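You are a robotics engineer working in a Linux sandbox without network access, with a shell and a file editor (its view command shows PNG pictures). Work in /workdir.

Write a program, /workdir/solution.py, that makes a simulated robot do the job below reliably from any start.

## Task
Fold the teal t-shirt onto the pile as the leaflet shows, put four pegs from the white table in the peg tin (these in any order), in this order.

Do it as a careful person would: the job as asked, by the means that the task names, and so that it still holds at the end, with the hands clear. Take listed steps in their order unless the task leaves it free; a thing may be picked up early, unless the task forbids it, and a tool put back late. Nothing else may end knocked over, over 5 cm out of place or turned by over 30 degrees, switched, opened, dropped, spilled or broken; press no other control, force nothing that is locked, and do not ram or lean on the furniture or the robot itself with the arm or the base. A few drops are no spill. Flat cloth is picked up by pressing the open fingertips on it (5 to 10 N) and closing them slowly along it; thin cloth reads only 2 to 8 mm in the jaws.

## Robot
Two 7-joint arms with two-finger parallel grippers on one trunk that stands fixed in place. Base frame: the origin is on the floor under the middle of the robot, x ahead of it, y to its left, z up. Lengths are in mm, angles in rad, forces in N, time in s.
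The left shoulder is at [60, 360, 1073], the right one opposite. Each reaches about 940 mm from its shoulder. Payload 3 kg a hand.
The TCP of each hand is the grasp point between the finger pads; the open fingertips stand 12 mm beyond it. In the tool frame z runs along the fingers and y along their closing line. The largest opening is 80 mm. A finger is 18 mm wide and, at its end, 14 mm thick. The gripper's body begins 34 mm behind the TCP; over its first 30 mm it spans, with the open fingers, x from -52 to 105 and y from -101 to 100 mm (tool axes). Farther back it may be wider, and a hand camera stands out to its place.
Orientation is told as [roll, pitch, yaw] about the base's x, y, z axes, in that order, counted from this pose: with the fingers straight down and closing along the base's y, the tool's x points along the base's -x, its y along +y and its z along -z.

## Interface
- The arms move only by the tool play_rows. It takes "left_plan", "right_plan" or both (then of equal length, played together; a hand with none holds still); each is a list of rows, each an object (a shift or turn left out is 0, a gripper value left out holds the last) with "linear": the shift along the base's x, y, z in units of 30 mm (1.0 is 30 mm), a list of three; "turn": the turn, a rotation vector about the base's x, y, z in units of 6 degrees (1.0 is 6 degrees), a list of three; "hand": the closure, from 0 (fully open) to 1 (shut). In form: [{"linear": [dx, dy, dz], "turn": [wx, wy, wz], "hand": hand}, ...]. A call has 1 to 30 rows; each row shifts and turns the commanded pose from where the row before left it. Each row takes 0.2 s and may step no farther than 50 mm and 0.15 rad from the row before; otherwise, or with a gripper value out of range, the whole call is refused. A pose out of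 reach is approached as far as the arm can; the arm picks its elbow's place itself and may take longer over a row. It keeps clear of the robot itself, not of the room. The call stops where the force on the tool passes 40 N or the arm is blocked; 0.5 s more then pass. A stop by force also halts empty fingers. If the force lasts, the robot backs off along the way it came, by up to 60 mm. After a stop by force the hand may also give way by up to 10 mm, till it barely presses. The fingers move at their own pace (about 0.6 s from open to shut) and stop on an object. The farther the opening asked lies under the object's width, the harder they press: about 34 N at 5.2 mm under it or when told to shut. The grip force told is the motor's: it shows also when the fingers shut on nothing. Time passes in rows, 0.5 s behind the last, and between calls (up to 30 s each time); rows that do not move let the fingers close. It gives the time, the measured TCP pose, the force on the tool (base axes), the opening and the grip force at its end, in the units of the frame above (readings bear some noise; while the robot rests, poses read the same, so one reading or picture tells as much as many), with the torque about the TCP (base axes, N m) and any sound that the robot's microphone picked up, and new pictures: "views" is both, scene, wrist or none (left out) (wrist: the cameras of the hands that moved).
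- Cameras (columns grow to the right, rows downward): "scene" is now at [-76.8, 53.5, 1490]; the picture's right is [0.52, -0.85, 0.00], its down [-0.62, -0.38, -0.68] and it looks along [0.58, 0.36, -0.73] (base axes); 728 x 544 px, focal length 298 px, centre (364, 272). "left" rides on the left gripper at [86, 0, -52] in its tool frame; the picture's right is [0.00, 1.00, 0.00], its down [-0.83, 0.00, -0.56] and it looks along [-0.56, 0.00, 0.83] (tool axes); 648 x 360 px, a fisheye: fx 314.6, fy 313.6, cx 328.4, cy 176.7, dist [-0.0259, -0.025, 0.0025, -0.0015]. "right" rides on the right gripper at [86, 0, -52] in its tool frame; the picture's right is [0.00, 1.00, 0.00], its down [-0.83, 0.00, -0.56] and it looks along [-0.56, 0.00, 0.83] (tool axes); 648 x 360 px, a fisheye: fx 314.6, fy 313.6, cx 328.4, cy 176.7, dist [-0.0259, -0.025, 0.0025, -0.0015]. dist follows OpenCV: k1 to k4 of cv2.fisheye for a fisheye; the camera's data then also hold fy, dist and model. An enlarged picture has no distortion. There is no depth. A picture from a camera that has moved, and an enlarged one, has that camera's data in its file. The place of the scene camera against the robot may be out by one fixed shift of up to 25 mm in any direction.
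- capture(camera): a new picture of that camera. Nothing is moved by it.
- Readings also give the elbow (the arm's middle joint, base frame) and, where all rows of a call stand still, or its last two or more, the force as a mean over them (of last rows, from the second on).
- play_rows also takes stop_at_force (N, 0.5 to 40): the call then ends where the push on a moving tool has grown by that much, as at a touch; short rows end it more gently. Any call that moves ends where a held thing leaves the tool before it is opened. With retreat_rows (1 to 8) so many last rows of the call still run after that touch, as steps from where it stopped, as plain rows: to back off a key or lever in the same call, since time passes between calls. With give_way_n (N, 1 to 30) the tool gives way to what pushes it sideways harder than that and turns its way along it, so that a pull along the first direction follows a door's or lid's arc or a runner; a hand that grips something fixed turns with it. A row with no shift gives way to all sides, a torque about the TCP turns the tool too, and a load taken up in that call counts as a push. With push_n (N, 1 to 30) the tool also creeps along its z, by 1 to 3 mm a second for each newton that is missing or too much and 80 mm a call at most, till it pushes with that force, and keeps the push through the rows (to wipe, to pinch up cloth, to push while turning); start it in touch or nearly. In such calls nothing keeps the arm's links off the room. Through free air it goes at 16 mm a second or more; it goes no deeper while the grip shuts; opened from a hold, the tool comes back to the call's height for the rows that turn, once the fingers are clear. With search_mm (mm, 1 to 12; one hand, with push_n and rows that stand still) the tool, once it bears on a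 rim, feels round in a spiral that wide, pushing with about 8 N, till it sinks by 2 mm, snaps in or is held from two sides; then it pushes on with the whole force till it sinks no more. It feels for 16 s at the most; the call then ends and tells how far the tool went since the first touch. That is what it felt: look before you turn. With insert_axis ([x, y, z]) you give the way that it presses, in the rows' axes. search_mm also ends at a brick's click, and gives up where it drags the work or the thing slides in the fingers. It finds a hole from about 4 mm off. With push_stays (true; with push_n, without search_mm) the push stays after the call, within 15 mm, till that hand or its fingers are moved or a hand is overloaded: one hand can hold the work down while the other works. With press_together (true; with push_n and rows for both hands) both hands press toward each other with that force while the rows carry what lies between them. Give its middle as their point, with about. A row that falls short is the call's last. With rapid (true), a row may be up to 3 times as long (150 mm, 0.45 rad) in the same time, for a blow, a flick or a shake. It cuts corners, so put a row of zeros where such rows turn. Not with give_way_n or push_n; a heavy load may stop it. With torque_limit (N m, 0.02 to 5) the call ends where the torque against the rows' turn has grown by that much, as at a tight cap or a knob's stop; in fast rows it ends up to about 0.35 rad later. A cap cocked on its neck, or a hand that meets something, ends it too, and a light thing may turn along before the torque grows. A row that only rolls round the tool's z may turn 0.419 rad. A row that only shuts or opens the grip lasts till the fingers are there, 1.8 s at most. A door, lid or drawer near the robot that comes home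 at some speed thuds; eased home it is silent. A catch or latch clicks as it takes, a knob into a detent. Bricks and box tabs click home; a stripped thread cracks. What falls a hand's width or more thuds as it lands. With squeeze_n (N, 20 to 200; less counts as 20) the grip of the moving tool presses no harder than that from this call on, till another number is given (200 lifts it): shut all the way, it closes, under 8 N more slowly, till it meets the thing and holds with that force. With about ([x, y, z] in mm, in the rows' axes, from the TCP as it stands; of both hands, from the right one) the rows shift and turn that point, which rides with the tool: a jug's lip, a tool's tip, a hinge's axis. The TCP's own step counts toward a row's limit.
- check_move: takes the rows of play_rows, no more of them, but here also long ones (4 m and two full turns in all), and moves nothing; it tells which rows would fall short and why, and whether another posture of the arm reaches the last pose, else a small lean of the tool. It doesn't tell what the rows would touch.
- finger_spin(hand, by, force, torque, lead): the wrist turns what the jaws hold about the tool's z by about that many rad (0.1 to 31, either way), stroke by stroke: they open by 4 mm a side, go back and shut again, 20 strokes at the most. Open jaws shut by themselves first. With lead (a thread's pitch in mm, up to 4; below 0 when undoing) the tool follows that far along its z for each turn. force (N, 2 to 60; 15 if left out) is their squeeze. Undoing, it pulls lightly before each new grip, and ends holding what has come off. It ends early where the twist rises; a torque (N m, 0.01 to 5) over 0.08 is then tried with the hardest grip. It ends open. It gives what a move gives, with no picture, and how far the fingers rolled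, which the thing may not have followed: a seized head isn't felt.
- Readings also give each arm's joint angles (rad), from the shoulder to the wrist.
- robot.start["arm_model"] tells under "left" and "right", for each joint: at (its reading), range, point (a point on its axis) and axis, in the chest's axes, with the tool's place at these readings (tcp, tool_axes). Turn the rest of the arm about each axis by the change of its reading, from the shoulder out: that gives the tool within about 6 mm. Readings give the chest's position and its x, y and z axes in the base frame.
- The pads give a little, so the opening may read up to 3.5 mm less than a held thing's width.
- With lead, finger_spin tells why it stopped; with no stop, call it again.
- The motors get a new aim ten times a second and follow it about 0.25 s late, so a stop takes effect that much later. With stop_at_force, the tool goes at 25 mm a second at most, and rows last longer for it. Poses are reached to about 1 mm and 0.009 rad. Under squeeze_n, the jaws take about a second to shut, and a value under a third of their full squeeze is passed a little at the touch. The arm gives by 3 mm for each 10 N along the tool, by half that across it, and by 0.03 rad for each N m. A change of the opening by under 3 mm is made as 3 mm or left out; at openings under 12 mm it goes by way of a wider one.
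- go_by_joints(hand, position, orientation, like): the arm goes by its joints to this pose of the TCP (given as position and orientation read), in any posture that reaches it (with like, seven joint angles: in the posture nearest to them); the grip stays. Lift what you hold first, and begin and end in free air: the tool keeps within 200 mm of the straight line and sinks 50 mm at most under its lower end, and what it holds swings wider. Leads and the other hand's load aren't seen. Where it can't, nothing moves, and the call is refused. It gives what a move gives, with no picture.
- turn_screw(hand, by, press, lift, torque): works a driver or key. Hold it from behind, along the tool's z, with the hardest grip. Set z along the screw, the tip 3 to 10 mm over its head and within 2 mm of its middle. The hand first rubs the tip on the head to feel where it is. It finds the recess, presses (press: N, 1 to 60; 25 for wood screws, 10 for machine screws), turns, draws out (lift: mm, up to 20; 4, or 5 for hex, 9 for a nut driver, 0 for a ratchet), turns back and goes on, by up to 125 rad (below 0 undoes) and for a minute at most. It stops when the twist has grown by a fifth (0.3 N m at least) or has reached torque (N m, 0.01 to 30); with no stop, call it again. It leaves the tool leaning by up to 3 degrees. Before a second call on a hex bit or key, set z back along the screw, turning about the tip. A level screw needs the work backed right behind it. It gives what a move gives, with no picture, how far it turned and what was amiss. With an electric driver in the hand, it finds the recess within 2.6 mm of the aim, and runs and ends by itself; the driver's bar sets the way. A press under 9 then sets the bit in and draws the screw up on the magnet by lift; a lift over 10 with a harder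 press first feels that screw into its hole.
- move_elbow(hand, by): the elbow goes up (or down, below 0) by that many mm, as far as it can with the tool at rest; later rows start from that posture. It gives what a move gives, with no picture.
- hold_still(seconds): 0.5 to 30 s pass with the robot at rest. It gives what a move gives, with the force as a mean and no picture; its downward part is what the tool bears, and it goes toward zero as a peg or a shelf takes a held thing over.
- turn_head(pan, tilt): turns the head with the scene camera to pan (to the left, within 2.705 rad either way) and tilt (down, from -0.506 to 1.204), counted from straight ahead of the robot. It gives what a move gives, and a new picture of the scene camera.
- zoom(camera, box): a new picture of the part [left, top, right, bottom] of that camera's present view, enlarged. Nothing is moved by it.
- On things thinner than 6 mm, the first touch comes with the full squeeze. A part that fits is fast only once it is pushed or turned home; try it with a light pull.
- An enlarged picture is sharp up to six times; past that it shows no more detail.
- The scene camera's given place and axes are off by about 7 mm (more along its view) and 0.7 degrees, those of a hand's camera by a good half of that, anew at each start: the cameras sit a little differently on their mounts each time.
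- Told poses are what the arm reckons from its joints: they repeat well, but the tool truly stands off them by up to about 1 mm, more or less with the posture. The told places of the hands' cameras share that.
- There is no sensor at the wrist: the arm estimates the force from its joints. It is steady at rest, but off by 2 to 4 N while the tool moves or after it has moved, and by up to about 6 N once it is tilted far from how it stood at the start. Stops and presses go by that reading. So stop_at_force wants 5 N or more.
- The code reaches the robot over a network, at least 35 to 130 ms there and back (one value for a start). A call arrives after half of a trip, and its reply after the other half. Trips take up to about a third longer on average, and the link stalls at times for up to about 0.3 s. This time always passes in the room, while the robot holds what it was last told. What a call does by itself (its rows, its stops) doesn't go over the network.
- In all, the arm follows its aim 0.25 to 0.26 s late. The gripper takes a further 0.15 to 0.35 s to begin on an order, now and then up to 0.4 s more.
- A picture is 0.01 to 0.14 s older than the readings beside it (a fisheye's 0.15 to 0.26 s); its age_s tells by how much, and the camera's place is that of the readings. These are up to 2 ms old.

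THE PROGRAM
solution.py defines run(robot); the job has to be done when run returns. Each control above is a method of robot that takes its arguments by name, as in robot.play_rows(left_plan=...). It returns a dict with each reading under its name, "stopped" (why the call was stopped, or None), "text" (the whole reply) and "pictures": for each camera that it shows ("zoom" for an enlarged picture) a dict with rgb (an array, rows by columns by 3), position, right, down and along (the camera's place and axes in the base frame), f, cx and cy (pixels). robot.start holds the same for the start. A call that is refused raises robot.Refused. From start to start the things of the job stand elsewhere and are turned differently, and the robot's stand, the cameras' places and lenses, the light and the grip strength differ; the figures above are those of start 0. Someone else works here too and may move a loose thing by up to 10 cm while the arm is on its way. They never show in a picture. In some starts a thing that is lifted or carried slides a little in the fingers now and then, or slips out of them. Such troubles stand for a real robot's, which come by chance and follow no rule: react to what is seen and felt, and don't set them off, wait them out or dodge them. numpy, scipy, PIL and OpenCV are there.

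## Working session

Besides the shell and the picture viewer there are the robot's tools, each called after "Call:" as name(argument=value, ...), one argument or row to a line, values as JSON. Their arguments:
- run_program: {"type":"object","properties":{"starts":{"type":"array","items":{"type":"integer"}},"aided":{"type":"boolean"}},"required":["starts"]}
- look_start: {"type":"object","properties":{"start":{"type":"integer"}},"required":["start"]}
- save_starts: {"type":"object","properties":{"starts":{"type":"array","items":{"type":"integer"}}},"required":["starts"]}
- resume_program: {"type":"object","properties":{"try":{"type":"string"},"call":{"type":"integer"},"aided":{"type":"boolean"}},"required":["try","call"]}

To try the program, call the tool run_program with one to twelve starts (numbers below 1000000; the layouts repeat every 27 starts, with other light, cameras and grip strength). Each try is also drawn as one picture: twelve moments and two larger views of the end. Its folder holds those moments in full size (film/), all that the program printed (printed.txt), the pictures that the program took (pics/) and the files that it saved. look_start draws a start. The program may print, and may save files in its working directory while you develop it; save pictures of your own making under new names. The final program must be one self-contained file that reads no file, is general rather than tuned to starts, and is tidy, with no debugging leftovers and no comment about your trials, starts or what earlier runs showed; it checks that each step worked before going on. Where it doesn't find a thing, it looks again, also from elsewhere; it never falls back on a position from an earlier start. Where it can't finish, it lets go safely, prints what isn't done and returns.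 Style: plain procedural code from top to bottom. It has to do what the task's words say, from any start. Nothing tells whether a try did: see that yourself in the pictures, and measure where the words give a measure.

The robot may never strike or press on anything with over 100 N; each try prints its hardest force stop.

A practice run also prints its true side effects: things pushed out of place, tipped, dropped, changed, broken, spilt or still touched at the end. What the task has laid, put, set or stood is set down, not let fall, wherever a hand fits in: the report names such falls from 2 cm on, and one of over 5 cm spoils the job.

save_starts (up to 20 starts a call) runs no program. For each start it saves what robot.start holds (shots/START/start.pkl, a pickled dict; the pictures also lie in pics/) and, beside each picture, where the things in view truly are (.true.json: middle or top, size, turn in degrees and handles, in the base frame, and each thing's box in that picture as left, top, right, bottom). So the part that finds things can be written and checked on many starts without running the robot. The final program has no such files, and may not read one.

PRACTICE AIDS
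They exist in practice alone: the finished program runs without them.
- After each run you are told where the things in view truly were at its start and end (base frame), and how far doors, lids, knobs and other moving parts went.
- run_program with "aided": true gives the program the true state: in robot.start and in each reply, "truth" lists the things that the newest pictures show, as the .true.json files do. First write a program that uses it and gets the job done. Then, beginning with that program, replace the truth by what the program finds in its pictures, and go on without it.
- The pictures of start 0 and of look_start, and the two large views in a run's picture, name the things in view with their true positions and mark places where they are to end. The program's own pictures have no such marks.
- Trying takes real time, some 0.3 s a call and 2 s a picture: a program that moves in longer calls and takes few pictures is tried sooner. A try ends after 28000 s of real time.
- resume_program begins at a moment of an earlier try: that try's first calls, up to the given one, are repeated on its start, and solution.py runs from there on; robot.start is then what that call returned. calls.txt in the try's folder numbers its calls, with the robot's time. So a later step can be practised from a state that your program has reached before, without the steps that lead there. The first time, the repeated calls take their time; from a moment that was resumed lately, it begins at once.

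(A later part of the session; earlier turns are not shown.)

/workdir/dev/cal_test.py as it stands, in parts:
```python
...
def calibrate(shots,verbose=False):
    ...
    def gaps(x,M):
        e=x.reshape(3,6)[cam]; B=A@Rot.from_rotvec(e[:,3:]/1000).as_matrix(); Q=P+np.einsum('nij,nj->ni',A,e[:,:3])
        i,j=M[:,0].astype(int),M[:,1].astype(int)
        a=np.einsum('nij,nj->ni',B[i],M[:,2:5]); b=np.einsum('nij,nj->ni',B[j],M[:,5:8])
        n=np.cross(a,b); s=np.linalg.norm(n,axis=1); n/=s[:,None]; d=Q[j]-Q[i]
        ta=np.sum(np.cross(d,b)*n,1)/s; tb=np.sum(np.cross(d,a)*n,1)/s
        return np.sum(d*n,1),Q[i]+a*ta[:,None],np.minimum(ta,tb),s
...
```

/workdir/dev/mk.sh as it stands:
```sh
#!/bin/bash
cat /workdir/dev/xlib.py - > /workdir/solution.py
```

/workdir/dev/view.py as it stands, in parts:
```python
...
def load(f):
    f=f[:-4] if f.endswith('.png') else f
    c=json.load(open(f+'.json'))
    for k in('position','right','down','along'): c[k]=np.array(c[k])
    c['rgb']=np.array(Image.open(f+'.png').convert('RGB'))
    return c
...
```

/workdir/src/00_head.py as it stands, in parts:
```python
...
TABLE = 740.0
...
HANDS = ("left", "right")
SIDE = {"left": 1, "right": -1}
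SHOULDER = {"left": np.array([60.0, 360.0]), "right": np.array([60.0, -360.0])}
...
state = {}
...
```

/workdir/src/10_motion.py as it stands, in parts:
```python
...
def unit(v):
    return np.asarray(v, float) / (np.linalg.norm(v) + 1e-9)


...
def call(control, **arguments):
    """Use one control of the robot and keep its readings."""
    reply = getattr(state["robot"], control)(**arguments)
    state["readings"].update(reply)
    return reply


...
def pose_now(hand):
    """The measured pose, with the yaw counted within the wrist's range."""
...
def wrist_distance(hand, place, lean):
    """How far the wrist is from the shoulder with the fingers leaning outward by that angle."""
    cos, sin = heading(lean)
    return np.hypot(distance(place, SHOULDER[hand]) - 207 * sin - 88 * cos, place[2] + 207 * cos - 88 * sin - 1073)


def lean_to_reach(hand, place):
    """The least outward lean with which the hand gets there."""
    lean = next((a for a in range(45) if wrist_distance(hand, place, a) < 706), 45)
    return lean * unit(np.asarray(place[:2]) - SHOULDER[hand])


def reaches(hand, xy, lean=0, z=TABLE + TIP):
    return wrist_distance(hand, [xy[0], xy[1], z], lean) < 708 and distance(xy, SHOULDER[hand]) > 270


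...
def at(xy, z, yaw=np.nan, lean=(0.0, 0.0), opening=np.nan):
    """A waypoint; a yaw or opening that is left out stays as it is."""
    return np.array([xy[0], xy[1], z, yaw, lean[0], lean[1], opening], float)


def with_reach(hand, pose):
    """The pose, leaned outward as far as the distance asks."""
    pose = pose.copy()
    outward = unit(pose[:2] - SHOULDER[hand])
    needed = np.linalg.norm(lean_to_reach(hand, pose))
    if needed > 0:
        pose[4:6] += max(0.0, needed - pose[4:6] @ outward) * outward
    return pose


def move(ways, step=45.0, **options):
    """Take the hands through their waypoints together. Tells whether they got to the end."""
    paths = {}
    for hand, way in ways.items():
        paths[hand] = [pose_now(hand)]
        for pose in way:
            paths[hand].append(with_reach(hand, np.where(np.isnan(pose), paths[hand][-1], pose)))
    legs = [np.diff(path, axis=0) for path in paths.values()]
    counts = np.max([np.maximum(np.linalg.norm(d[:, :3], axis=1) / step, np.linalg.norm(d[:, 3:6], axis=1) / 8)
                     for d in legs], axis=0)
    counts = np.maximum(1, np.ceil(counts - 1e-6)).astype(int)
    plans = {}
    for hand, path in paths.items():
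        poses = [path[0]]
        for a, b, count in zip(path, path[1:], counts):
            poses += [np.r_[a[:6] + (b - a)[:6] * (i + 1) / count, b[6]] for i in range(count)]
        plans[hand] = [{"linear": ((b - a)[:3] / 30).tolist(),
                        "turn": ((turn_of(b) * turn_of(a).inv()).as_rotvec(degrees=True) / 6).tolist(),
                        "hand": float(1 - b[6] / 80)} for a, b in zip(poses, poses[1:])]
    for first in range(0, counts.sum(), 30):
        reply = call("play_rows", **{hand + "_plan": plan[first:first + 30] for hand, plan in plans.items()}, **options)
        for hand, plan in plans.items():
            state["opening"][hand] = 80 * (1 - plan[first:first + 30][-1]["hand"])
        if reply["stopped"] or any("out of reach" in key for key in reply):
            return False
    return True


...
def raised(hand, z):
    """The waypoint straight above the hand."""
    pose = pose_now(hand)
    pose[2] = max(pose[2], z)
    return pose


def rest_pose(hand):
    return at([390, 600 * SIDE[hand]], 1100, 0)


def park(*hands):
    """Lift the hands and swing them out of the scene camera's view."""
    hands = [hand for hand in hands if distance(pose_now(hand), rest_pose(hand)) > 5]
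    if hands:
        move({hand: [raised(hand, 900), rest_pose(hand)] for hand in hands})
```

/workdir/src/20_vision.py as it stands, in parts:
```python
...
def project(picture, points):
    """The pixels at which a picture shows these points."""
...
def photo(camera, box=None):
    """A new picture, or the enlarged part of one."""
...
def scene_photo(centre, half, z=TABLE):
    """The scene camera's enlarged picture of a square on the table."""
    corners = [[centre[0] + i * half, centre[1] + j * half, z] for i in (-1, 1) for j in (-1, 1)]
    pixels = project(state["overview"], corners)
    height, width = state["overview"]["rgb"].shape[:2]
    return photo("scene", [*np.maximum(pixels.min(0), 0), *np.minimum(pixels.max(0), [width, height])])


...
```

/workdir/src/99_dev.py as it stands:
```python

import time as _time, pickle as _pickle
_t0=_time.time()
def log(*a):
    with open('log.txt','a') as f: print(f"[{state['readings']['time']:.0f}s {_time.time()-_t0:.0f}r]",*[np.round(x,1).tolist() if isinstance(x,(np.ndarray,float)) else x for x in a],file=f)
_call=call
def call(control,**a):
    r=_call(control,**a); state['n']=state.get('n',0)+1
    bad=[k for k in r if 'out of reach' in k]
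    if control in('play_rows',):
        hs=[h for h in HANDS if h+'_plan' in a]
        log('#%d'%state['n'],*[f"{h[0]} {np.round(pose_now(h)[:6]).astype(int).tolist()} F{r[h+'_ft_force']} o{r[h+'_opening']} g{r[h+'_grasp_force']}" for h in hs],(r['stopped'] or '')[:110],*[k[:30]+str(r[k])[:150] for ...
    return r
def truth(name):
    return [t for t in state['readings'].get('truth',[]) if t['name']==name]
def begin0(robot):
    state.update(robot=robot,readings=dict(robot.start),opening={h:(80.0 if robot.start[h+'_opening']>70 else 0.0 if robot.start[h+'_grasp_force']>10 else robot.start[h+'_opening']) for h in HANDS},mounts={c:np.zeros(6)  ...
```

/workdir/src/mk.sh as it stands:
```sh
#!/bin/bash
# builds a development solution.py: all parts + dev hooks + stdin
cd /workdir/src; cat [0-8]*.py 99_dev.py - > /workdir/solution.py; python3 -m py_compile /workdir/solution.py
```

```bash
cd /workdir/src && cat >> 20_vision.py <<'E'

def grid(centre, half, step):
    """The x and y of a square map seen from above, with the robot at the bottom."""
    offsets = np.arange(half, -half - step / 2, -step)
    return np.stack(np.meshgrid(centre[0] + offsets, centre[1] + offsets, indexing="ij"), -1)


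def lifted(xy, z):
    xy = np.asarray(xy, float)
    return np.concatenate([xy, np.broadcast_to(z, xy.shape[:-1])[..., None]], -1)


def top_view(picture, xy, z):
    """The picture's colours at these places of a level plane; black where it does not show them."""
    pixels = project(picture, lifted(xy, z)).astype(np.float32)
    return cv2.remap(picture["rgb"], pixels[..., 0], pixels[..., 1], cv2.INTER_LINEAR)


def fit_mounts(pictures, centre):
    """Find how the three cameras really sit, so that their rays to the same spots meet."""
    xy, height = grid(centre, 230, 0.7), TABLE + 20
    finder = cv2.SIFT_create(2500, contrastThreshold=0.012, enable_precise_upscale=True)
    places, frames = (np.array(column) for column in zip(*map(corrected, pictures)))
    features = []
    for picture, place, frame in zip(pictures, places, frames):
        view = top_view(picture, xy, height)
        shown = ndimage.binary_erosion(view.any(-1), iterations=10).astype(np.uint8)
        points, looks = finder.detectAndCompute(cv2.cvtColor(view, cv2.COLOR_RGB2GRAY), shown)
        spots = xy[0, 0] - 0.7 * np.array([point.pt[::-1] for point in points]).reshape(-1, 2)
        features.append(((lifted(spots, height) - place) @ frame, spots, looks))
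    matches = []
    for i, (rays, spots, looks) in enumerate(features):
        for j, (other_rays, other_spots, other_looks) in enumerate(features[:i]):
            if min(len(rays), len(other_rays)) > 2:
                near = (np.linalg.norm(spots[:, None] - other_spots, axis=2) < 70).astype(np.uint8)
                for pair in cv2.BFMatcher().knnMatch(looks, other_looks, k=2, mask=near):
                    if len(pair) == 2 and pair[0].distance < 0.72 * pair[1].distance:
                        matches.append([i, j, *unit(rays[pair[0].queryIdx]), *unit(other_rays[pair[0].trainIdx])])
    cameras = ["scene", *HANDS]
    mount = [cameras.index(picture["camera"]) for picture in pictures]

    def gaps(errors, matches):
        errors = errors.reshape(3, 6)[mount]
        axes = frames @ Rotation.from_rotvec(errors[:, 3:] / 1000).as_matrix()
        origins = places + np.einsum("nij,nj->ni", frames, errors[:, :3])
        i, j = matches[:, :2].astype(int).T
        normal = np.cross(np.einsum("nij,nj->ni", axes[i], matches[:, 2:5]), np.einsum("nij,nj->ni", axes[j], matches[:, 5:]))
        return np.sum((origins[j] - origins[i]) * normal, 1) / np.linalg.norm(normal, axis=1)

    matches, errors = np.array(matches).reshape(-1, 8), np.zeros(18)
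    usual = np.array([15, 15, 15, 8, 8, 8] + [3, 3, 3, 5, 5, 5] * 2, float)
    for spread in (10, 4, 1.5, 0.7, 0.5, 0.5):
        weights = 1 / (1 + (gaps(errors, matches) / spread) ** 2) / (2 * spread)
        errors = least_squares(lambda e: np.r_[gaps(e, matches) * weights, e / usual], errors).x
    state["mounts"] = dict(zip(cameras, errors.reshape(3, 6)))
    agreeing = matches[np.abs(gaps(errors, matches)) < 1, :2].astype(int)
    return np.bincount(np.take(mount, agreeing).ravel(), minlength=3).min()

E
cat > ../dev/lib.py <<'E'
import glob,pickle,json,re,sys
src=''.join(open(f).read() for f in sorted(glob.glob('/workdir/src/[0-8]*.py')))
exec(compile(src,'parts','exec'),globals())
from PIL import Image
def zero(): state['mounts']={c:np.zeros(6) for c in('scene','left','right')}
def loadsv(s):
    d=pickle.load(open(sorted(glob.glob(f'/workdir/runs/0[23][0-9]_start{s}/data.pkl'))[0],'rb'))
    for c in d['shots']: c['rgb']=cv2.imdecode(c.pop('png'),1)
    return d
def things(s):
    th={}
    for f in glob.glob(f'/workdir/shots/{s%27}/pics/*.true.json'):
        for t in json.load(open(f))['things']: th[(t['name'],tuple(t.get('centre',t.get('top'))))]=t
    return list(th.values())
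def show(ims,cols=4,out='/tmp/t.png'):
    H=max(i.shape[0] for i in ims);W=max(i.shape[1] for i in ims)
    ims=[np.pad(i if i.ndim==3 else np.dstack([i]*3),((0,H-i.shape[0]),(0,W-i.shape[1]),(0,0))).astype(np.uint8) for i in ims]
    cols=min(cols,len(ims))
    while len(ims)%cols: ims.append(ims[0]*0)
    Image.fromarray(np.vstack([np.hstack(ims[i:i+cols]) for i in range(0,len(ims),cols)])).save(out)
zero()
E
cat > ../dev/t_cal.py <<'E'
from lib import *
import time
for s in map(int,sys.argv[1:]):
    d=loadsv(s); zero(); t=time.time(); th=things(s)
    c=[t for t in th if t['name']=='teal t-shirt'][0]['centre']
    n=fit_mounts([p for p in d['shots'] if p['tag']=='cal'],c)
    out={}
    for p in d['shots'][1:]:
        for q in th:
            if q['name']!='peg': continue
            xy=grid(q['centre'],60,0.5); im=top_view(p,xy,748.)
            if (im.max(2)==0).any(): continue
            f=im.astype(float)+1; m=(f[...,0]>1.5*f[...,2])&(f[...,1]>1.2*f[...,2])
            if 3000<m.sum()<12000:
                cen=np.array(cv2.minAreaRect(xy[m].astype(np.float32))[0]); out.setdefault(p['camera'][0],[]).append(np.round(cen-q['centre'][:2],1).tolist())
    print(s,n,'%.1fs'%(time.time()-t),{k:np.round(v,0).astype(int).tolist() for k,v in state['mounts'].items()},'\n   ',out)
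E
cd ../dev; python3 t_cal.py 1 3 4 5 7 11 14 16 17; cat ../runs/029_start1/log.txt
```

```text
1 17 1.8s {'scene': [-7, -1, 4, 1, 0, -1], 'left': [1, 3, 0, -6, 0, -1], 'right': [0, 2, 1, -3, 2, 1]} 
    {'s': [[4.8, -8.5], [-1.5, -11.5], [5.2, -8.8], [11.3, -6.6], [11.2, -26.1]], 'l': [[0.4, -3.3], [-2.0, 0.8], [-2.2, -2.2], [-8.3, -9.1], [0.8, 2.1]], 'r': [[0.5, 1.9], [13.4, -5.9], [1.6, -2.4], [-0.9, 0.6], [7.4, -2.3], [-1.3, -4.6], [2.2, 24.9], [1.7, -0.2], [-1.3, -4.4], [0.4, -3.4]]}
3 6 2.2s {'scene': [6, 2, -2, 1, 2, 1], 'left': [1, 2, -4, 0, 0, 0], 'right': [-1, 1, 3, -2, 0, 3]} 
    {'s': [[1.8, 18.5], [-1.7, 19.5], [1.7, 18.6], [10.7, 18.5], [12.0, -10.8], [13.2, -10.5]], 'l': [[4.5, -0.7], [1.9, -18.6], [7.7, 3.1], [4.0, -14.4], [2.2, -9.3], [-1.7, -21.0]], 'r': [[5.7, -3.0], [3.1, 3.9], [2.5, 2.3], [1.2, 4.1], [1.3, 3.8], [3.4, 2.1], [-0.2, -19.8]]}
4 3 1.4s {'scene': [-5, 0, 0, 0, -1, 1], 'left': [0, 2, 0, 1, 0, 1], 'right': [0, -1, 1, -4, -3, 0]} 
    {'s': [[-0.0, -24.8], [5.3, 3.4], [-4.9, -10.2], [5.4, 3.4], [-9.9, -2.1], [-4.8, -10.3]], 'l': [[0.7, -0.6], [-1.3, 1.3], [-0.1, 2.2], [4.7, 3.2]], 'r': [[2.8, 1.4], [2.2, 1.1], [3.8, -2.8], [1.1, -0.2]]}
5 8 1.4s {'scene': [7, 8, 2, 0, 1, -1], 'left': [0, 1, 0, 0, -1, 2], 'right': [1, 2, 0, -4, 0, -2]} 
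    {'s': [[18.2, 11.0], [8.1, 5.1], [8.0, 5.5], [12.9, 8.1], [17.9, 10.8]], 'l': [[-0.6, 3.8], [-2.1, -1.0], [-4.2, -3.2], [-13.6, 4.7]], 'r': [[-2.2, -5.3], [-6.0, -5.7], [-16.4, 17.7]]}
7 35 1.9s {'scene': [1, -5, 8, 1, 0, -2], 'left': [-1, -1, -2, -2, -3, -4], 'right': [-1, 4, 2, -1, 1, 4]} 
    {'s': [[1.7, -0.4], [1.1, 2.3], [1.7, -0.3], [9.4, -0.7], [12.5, 3.6], [9.2, -0.9]], 'l': [[1.5, -2.6], [-1.4, 0.7], [-0.3, 0.1]], 'r': [[4.3, 7.2], [-3.0, 3.8], [-24.6, 20.6], [-2.8, -1.2]]}
11 72 1.6s {'scene': [2, -8, 12, 0, 3, 4], 'left': [0, 1, 0, 0, 1, 1], 'right': [-2, 3, -1, -2, -1, -1]} 
    {'s': [[1.7, -4.8], [3.4, -2.9], [-0.2, -0.5], [2.7, 0.7], [3.4, -3.3], [2.9, 0.6]], 'l': [[1.3, -2.7], [2.9, -0.5], [-0.9, 0.3], [-1.1, 2.4], [1.7, -2.0], [-1.3, -0.5]], 'r': [[0.4, -0.2], [3.4, -2.1], [2.7, 0.7], [-1.4, -1.8], [0.0, -4.7], [-0.1, 0.5]]}
14 254 3.7s {'scene': [-3, -9, -5, 1, -7, 5], 'left': [-3, 2, 1, -9, 6, 9], 'right': [0, 3, -1, 1, 0, -3]} 
    {'s': [[-0.3, 4.2], [-0.6, 8.7], [0.8, -15.4], [2.6, -12.1]], 'l': [[1.7, -19.2], [2.5, -2.6], [-1.3, 14.6]], 'r': [[-8.6, 13.1], [-5.3, 18.7], [-6.6, 11.6], [-3.3, 19.2]]}
16 72 1.9s {'scene': [0, 0, -6, 0, 3, 2], 'left': [5, -2, -2, 2, -1, -4], 'right': [2, 1, 3, -1, 4, -1]} 
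    {'s': [[0.5, -0.2], [1.2, 0.8], [0.9, 1.2], [0.6, 0.1], [0.8, 2.0], [3.0, 5.8]], 'l': [[1.0, 0.2], [1.1, -3.5], [-3.1, -1.1], [-1.0, 1.5], [-0.4, -2.5], [-0.2, 2.5], [12.3, 20.7]], 'r': [[1.7, 1.2], [11.3, 15.1], [1.8, 0.5], [0.8, 0.6], [2.8, 1.2], [1.5, 1.5], [-1.0, 0.3], [2.5, 0.2], [2.5, 2.2]]}
17 254 4.0s {'scene': [-8, -3, -3, 4, -1, -6], 'left': [-2, -1, 1, 2, -3, 1], 'right': [3, 5, -2, -7, -1, -1]} 
    {'s': [[-0.3, -1.2], [-0.3, -5.1], [-1.9, -6.3], [18.3, 11.3], [-0.4, -1.1]], 'l': [[20.3, 7.9], [-6.3, -21.3], [14.9, 8.7], [-10.1, -18.5], [-9.0, -18.8], [-1.7, -4.3]], 'r': [[-0.9, -3.6], [-27.5, 0.1], [1.2, -2.2], [-4.7, -1.6], [1.0, -2.8], [-2.6, -1.6], [4.0, -5.5]]}
[3s 2r] #1 l [390, 600, 1100, 0, 0, 0] F[-0.6, -2.1, 0.2] o80.1 g0.0 r [390, -600, 1100, 0, 0, 0] F[-0.7, 1.5, -0.6] o80.1 g0.0 
[4s 6r] [620.0, 13.0, 763.0]
[8s 9r] #7 l [532, 69, 991, -32, 0, 0] F[-1.5, -1.4, 0.5] o80.1 g0.0 
[12s 14r] #9 l [675, 100, 992, -122, 0, 0] F[-1.1, -0.4, -0.3] o80.1 g0.1 
[15s 17r] #11 l [635, -3, 1029, -54, -18, 23] F[0.1, -0.7, 0.6] o80.1 g0.1  left hand out of reach, approarow 10 (row 10: the arm is stretched; short by 3.0 mm and 0.035 rad)
[19s 21r] #13 l [550, -64, 991, 49, 0, 0] F[-0.3, -0.7, -0.3] o80.1 g0.1 
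[23s 26r] #15 l [389, 600, 1100, 0, 0, -1] F[-0.1, -1.3, -0.2] o80.1 g0.1 
[26s 28r] #16 r [532, -43, 990, 34, 0, 0] F[-0.6, 0.6, -0.9] o80.1 g0.1 
[29s 33r] #18 r [678, -74, 991, 124, 0, 0] F[-0.2, 1.2, -0.7] o80.1 g0.0 
[32s 37r] #20 r [639, 18, 1026, 63, -16, -21] F[0.3, -0.2, -0.9] o80.1 g0.0  right hand out of reach, approrow 9 (row 9: the arm is stretched; short by 4.0 mm and 0.035 rad)
[36s 42r] #22 r [548, 88, 990, -47, 0, 0] F[-0.6, 0.5, -0.9] o80.1 g0.1 
[41s 46r] #24 r [390, -599, 1099, 0, 0, 0] F[-0.3, 0.1, -1.2] o80.1 g0.1 
```

```bash
cd /workdir/dev; python3 - <<'E'
from lib import *
ims=[]
for s in (4,11):
    d=loadsv(s); zero(); c=[t for t in things(s) if t['name']=='teal t-shirt'][0]['centre']
    ims+=[top_view(p,grid(c,190,1.0),760.) for p in d['shots'] if p['tag']=='cal'][:5]
    ims+=[cv2.resize(p['rgb'],(380,210),interpolation=cv2.INTER_AREA) for p in d['shots'] if p['tag']=='cal'][:5]
    print([p['rgb'].shape for p in d['shots']])
show(ims,5)
E
```

```text
[(544, 728, 3), (544, 728, 3), (544, 728, 3), (544, 728, 3), (544, 728, 3), (648, 648, 3), (648, 648, 3), (648, 648, 3), (648, 648, 3), (648, 648, 3), (648, 648, 3), (648, 648, 3), (648, 648, 3)]
[(544, 728, 3), (544, 728, 3), (544, 728, 3), (544, 728, 3), (544, 728, 3), (648, 648, 3), (648, 648, 3), (648, 648, 3), (648, 648, 3), (648, 648, 3), (648, 648, 3), (648, 648, 3), (648, 648, 3)]
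```

View /tmp/t.png

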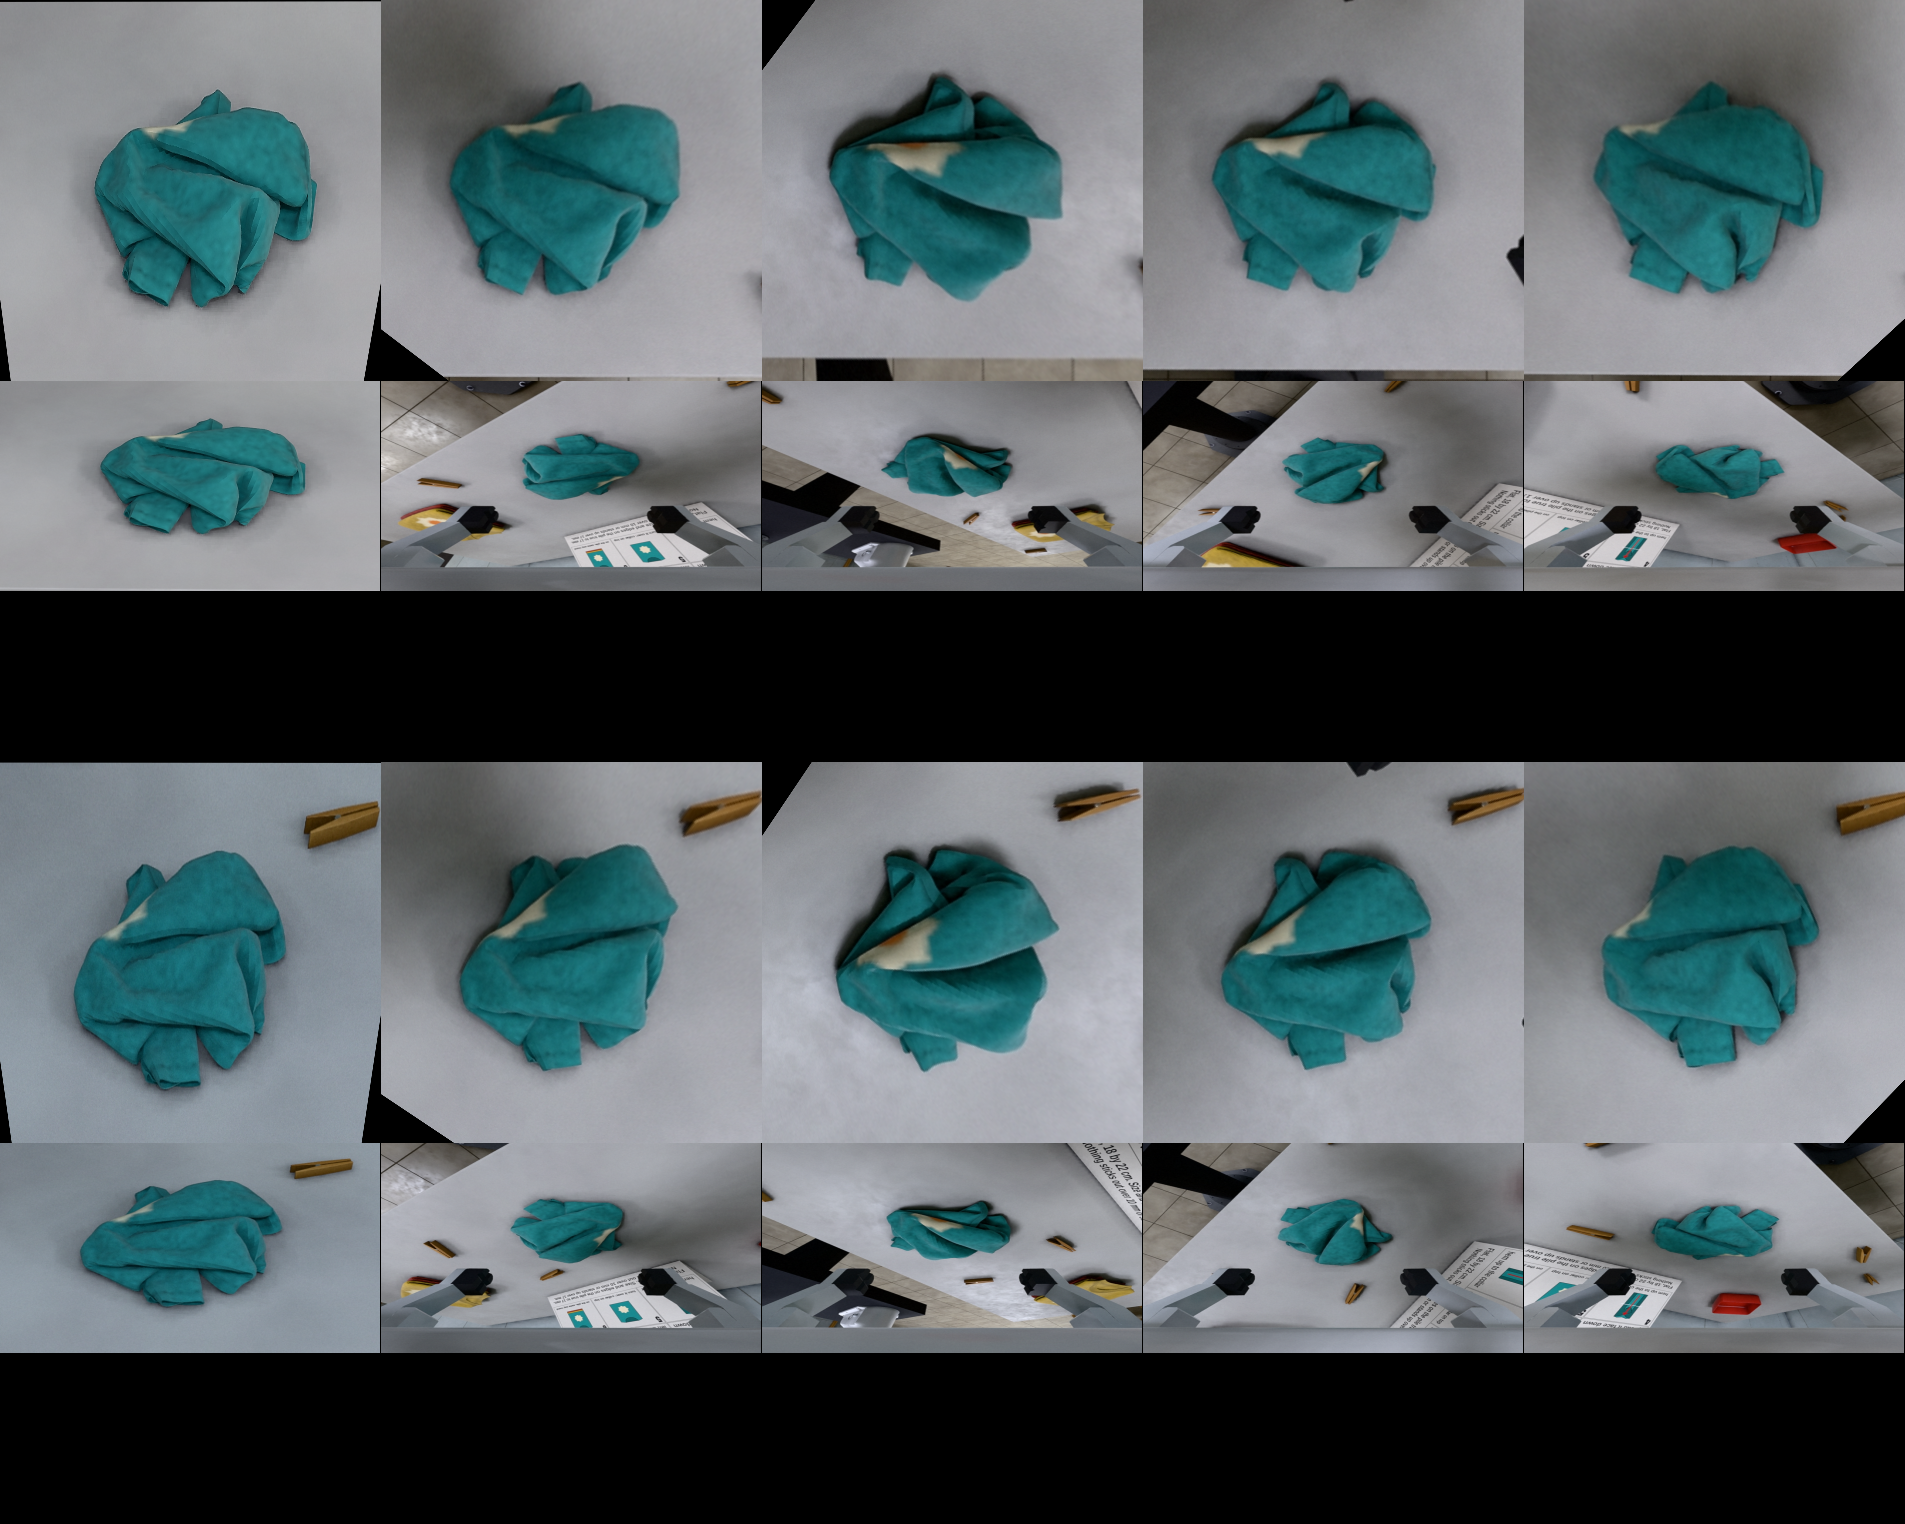

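```bash
cd /workdir/dev; python3 - <<'E'
from lib import *
from view import load
ims=[]
for s in (1,4,11,14):
  for h in HANDS:
    c=load(glob.glob(f'/workdir/shots/{s}/pics/*{h}.png')[0]); ims.append(c['rgb'][180:,100:560])
print({k:v for k,v in c.items() if k!='rgb'})
d=loadsv(4); p=d['shots'][5]; print({k:v for k,v in p.items() if k!='rgb'})
ims=[cv2.resize(i,None,fx=1.5,fy=1.5) for i in ims[:4]]+[p['rgb'][380:],loadsv(14)['shots'][7]['rgb'][380:]]
show(ims,2)
E
grep -l . /workdir/runs/008_start14/pics/*left.png | head
```

```text
{'position': array([ 562.2, -127.7, 1134.6]), 'right': array([-1.5e-03,  1.0e+00, -2.0e-04]), 'down': array([0.827 , 0.0014, 0.5623]), 'along': array([ 5.623e-01,  6.000e-04, -8.270e-01]), 'f': 314.6, 'cx': 328.4, 'cy': 176.7, 'fy': 313.6, 'dist': [-0.0259, -0.025, 0.0025, -0.0015], 'model': 'fisheye', 'age_s': 0.2}
{'position': array([ 417.7,   86.9, 1042.7]), 'right': array([ 0.6059,  0.7955, -0.0037]), 'down': array([ 0.6588, -0.4993,  0.5628]), 'along': array([ 0.4458, -0.3434, -0.8267]), 'f': 330.9, 'cx': 324.8, 'cy': 288.3, 'age_s': 0.167, 'camera': 'left', 'tag': 'cal'}
/workdir/runs/008_start14/pics/032_left.png
/workdir/runs/008_start14/pics/033_left.png
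/workdir/runs/008_start14/pics/035_left.png
/workdir/runs/008_start14/pics/039_left.png
/workdir/runs/008_start14/pics/041_left.png
```

View /tmp/t.png

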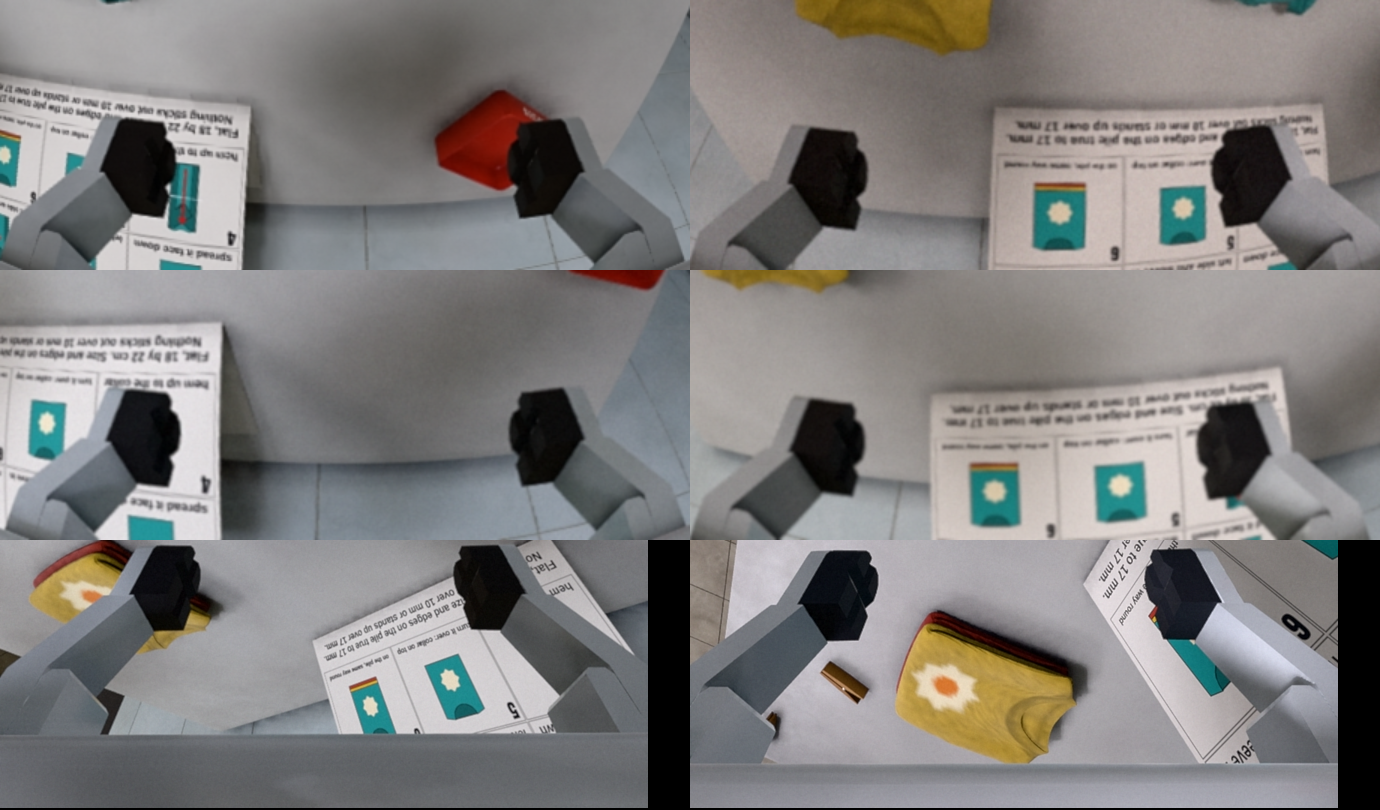

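```bash
cd /workdir/dev; cat > t_pad.py <<'E'
from lib import *
from view import load
out=[];ims=[]
for s in range(27):
  st=pickle.load(open(f'/workdir/shots/{s}/start.pkl','rb'))
  for h in HANDS:
    c=dict(st['pictures'][h],camera=h)
    R=Rotation.from_euler('xyz',st[h+'_orientation']); P=np.array(st[h+'_position'])
    cam=R.inv().apply(c['position']-P)
    row=[]
    for sg in(1,-1):
        yz=grid([sg*47,-2],22,0.25)
        pts=P+R.apply(np.c_[np.zeros(yz[...,0].size),yz[...,0].ravel(),-yz[...,1].ravel()]).reshape(*yz.shape[:2],3)
        px=project(c,pts).astype(np.float32); im=cv2.remap(c['rgb'],px[...,0],px[...,1],cv2.INTER_LINEAR,borderValue=(128,128,128))
        g=im.max(2); m=g<0.5*(np.percentile(g,10)+np.percentile(g,65))
        m=ndimage.binary_opening(m,iterations=6); l,n=ndimage.label(m); m=l==1+np.argmax(np.bincount(l.ravel())[1:])
        row+=[*yz[m].mean(0),m.sum()/16]
        if s<6: ims.append(np.where(m[...,None],im//2+[100,0,0],im))
    out.append([*cam,*row])
out=np.array(out); np.set_printoptions(suppress=True,precision=2,linewidth=150)
print(out[:14]); print(np.median(out,0),out.mean(0),out.std(0),sep='\n'); show(ims,8)
E
python3 t_pad.py
```

```text
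[[-86.1    0.8   51.57  47.66   3.49 427.19 -45.27   1.78 489.12]
 [-85.7   -1.62  51.85  46.55   4.57 483.38 -43.51   2.19 381.  ]
 [-87.1    0.43  51.6   47.38   6.49 427.   -47.12   6.68 419.75]
 [-85.5    0.04  51.8   49.69   2.78 432.06 -46.13   1.68 457.75]
 [-86.3   -0.5   51.8   45.82   7.91 403.88 -48.87   7.98 408.12]
 [-87.1    0.5   51.8   48.94   3.66 373.44 -40.83   3.24 379.44]
 [-86.7   -0.6   51.8   41.72   9.11 324.81 -43.1    3.16 477.62]
 [-86.     1.42  51.73  48.38   5.22 415.88 -47.65  -1.39 634.88]
 [-86.8    0.5   51.5   47.75   6.66 412.44 -45.47   6.24 404.38]
 [-85.2   -0.5   51.73  44.12   1.67 368.81 -49.31  -4.   605.  ]
 [-87.2    0.13  51.33  45.59   6.16 389.69 -45.64   6.43 393.19]
 [-85.9    0.43  51.07  45.84   9.94 332.62 -45.21   9.52 349.56]
 [-86.7    0.8   51.8   44.61  -0.17 410.5  -45.27  -3.23 539.25]
 [-86.    -0.75  51.6   43.4    1.03 321.19 -43.47  -5.14 486.38]]
[-86.6    0.07  51.71  45.83   4.87 388.97 -46.48   2.37 425.78]
[-86.4    0.01  51.69  45.98   4.02 393.08 -45.93   2.33 450.78]
[ 0.65  0.67  0.21  3.11  3.4  45.72  2.88  4.2  84.81]
```

View /tmp/t.png

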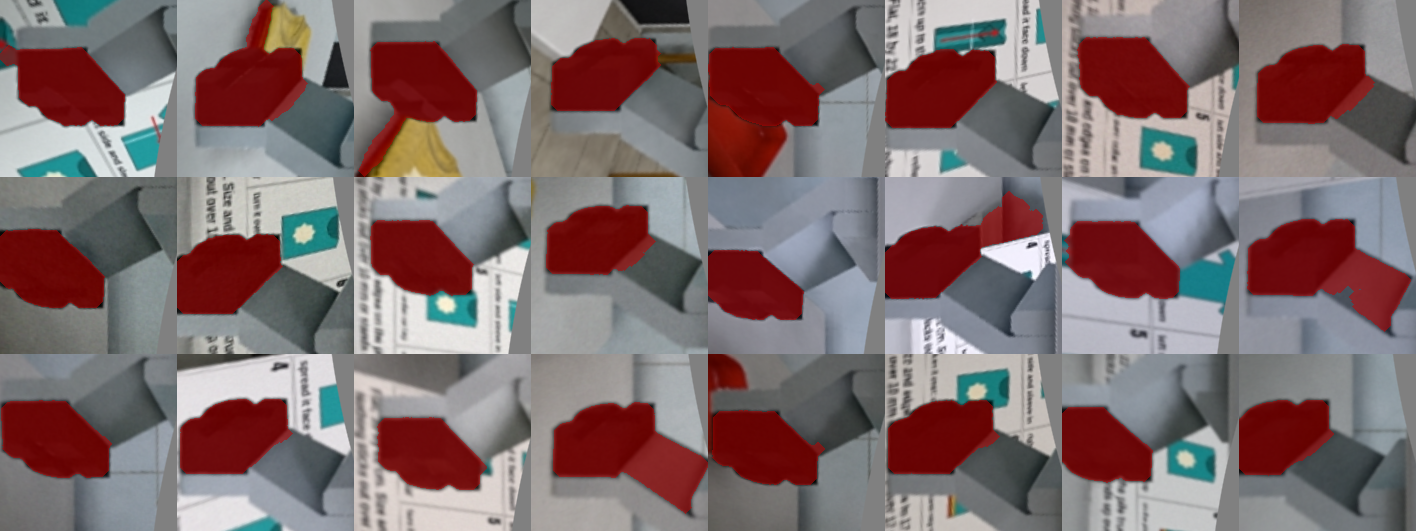

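```bash
cd /workdir/dev; sed -i 's/grid(\[sg\*47,-2\],22,0.25)/grid([sg*46,6],28,0.25)/; s/m=g<0.5\*(np.percentile(g,10)+np.percentile(g,65))/g=cv2.GaussianBlur(g,(0,0),1); m=g<0.75*np.percentile(g,5)+0.25*np.percentile(g,60)/; s/iterations=6/iterations=10/' t_pad.py; python3 t_pad.py
```

```text
[[-86.1    0.8   51.57  47.35   2.84 383.44 -46.55   2.54 394.56]
 [-85.7   -1.62  51.85  48.65   3.2  387.94 -43.53   2.12 353.25]
 [-87.1    0.43  51.6   47.46   6.53 390.44 -47.12   6.64 395.06]
 [-85.5    0.04  51.8   49.65   2.7  400.25 -45.85   2.38 391.62]
 [-86.3   -0.5   51.8   46.05   8.78 404.   -49.12   8.88 412.81]
 [-87.1    0.5   51.8   48.95   3.6  339.5  -40.58   3.84 322.25]
 [-86.7   -0.6   51.8   42.05  10.22 333.25 -46.15   9.9  354.38]
 [-86.     1.42  51.73  48.32   5.07 378.   -44.96   4.86 375.38]
 [-86.8    0.5   51.5   47.74   6.64 375.75 -45.46   6.38 369.38]
 [-85.2   -0.5   51.73  44.16   1.68 331.   -46.43   2.06 347.19]
 [-87.2    0.13  51.33  45.57   6.28 352.75 -45.61   6.7  359.31]
 [-85.9    0.43  51.07  46.43  12.01 365.19 -45.66  11.89 367.94]
 [-86.7    0.8   51.8   44.41   0.37 358.   -46.35  -2.23 456.81]
 [-86.    -0.75  51.6   43.42   0.96 295.62 -40.93   0.24 282.31]]
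[-86.6    0.07  51.71  46.     4.92 364.75 -45.58   4.32 365.59]
[-86.4    0.01  51.69  46.05   4.31 361.58 -45.52   4.24 365.66]
[ 0.65  0.67  0.21  3.07  3.56 34.95  2.88  3.54 36.3 ]
```

```bash
cd /workdir/src; python3 - <<'E'
s=open('10_motion.py').read()
a=s.index('def lean_to_reach'); b=s.index('def reaches')
s=s[:a]+s[b:]
a=s.index('def with_reach'); b=s.index('def move(')
s=s[:a]+'''def with_reach(hand, pose):
    """The pose, leaned outward as far as the distance asks."""
    outward = unit(pose[:2] - SHOULDER[hand])
    lean = pose[4:6] @ outward
    needed = next((a for a in np.arange(lean, 45) if wrist_distance(hand, pose, a) < 706), max(lean, 45))
    return np.r_[pose[:4], pose[4:6] + (needed - lean) * outward, pose[6]]


'''+s[b:]
open('10_motion.py','w').write(s)
s=open('20_vision.py').read()
open('20_vision.py','w').write(s[:s.index('def fit_mounts')].rstrip()+'\n\n')
E
./mk.sh <<'E'
def run(robot):
    begin0(robot); shots=[]
    def keep(c,tag,h=None):
        c=dict(c,tag=tag,hand=h,pose=h and pose_now(h)); c['png']=cv2.imencode('.png',c.pop('rgb'))[1]; shots.append(c)
    move({h:[raised(h,1100),rest_pose(h)] for h in HANDS})
    state['overview']=dict(call('turn_head',pan=0.0,tilt=0.78)['pictures']['scene'],camera='scene'); keep(state['overview'],'overview')
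    for y in(480,0,-480): keep(scene_photo([680,y],340),'tile')
    eye=state['overview']['position']
    for x,y,z in((440,130,1020),(450,130,870),(640,150,870),(500,340,870)):
        move({h:[at([x,y*SIDE[h]],z,0,(-25 if x<600 else -15,0))] for h in HANDS})
        for h in HANDS:
            p=pose_now(h); keep(scene_photo(p[:2],110,p[2]),'scenepad',h); keep(photo(h),'pad',h)
    park(*HANDS)
    _pickle.dump(dict(shots=shots,truth=state['readings'].get('truth'),start=robot.start.get('truth')),open('data.pkl','wb'))
E
```

```text
(no output)
```

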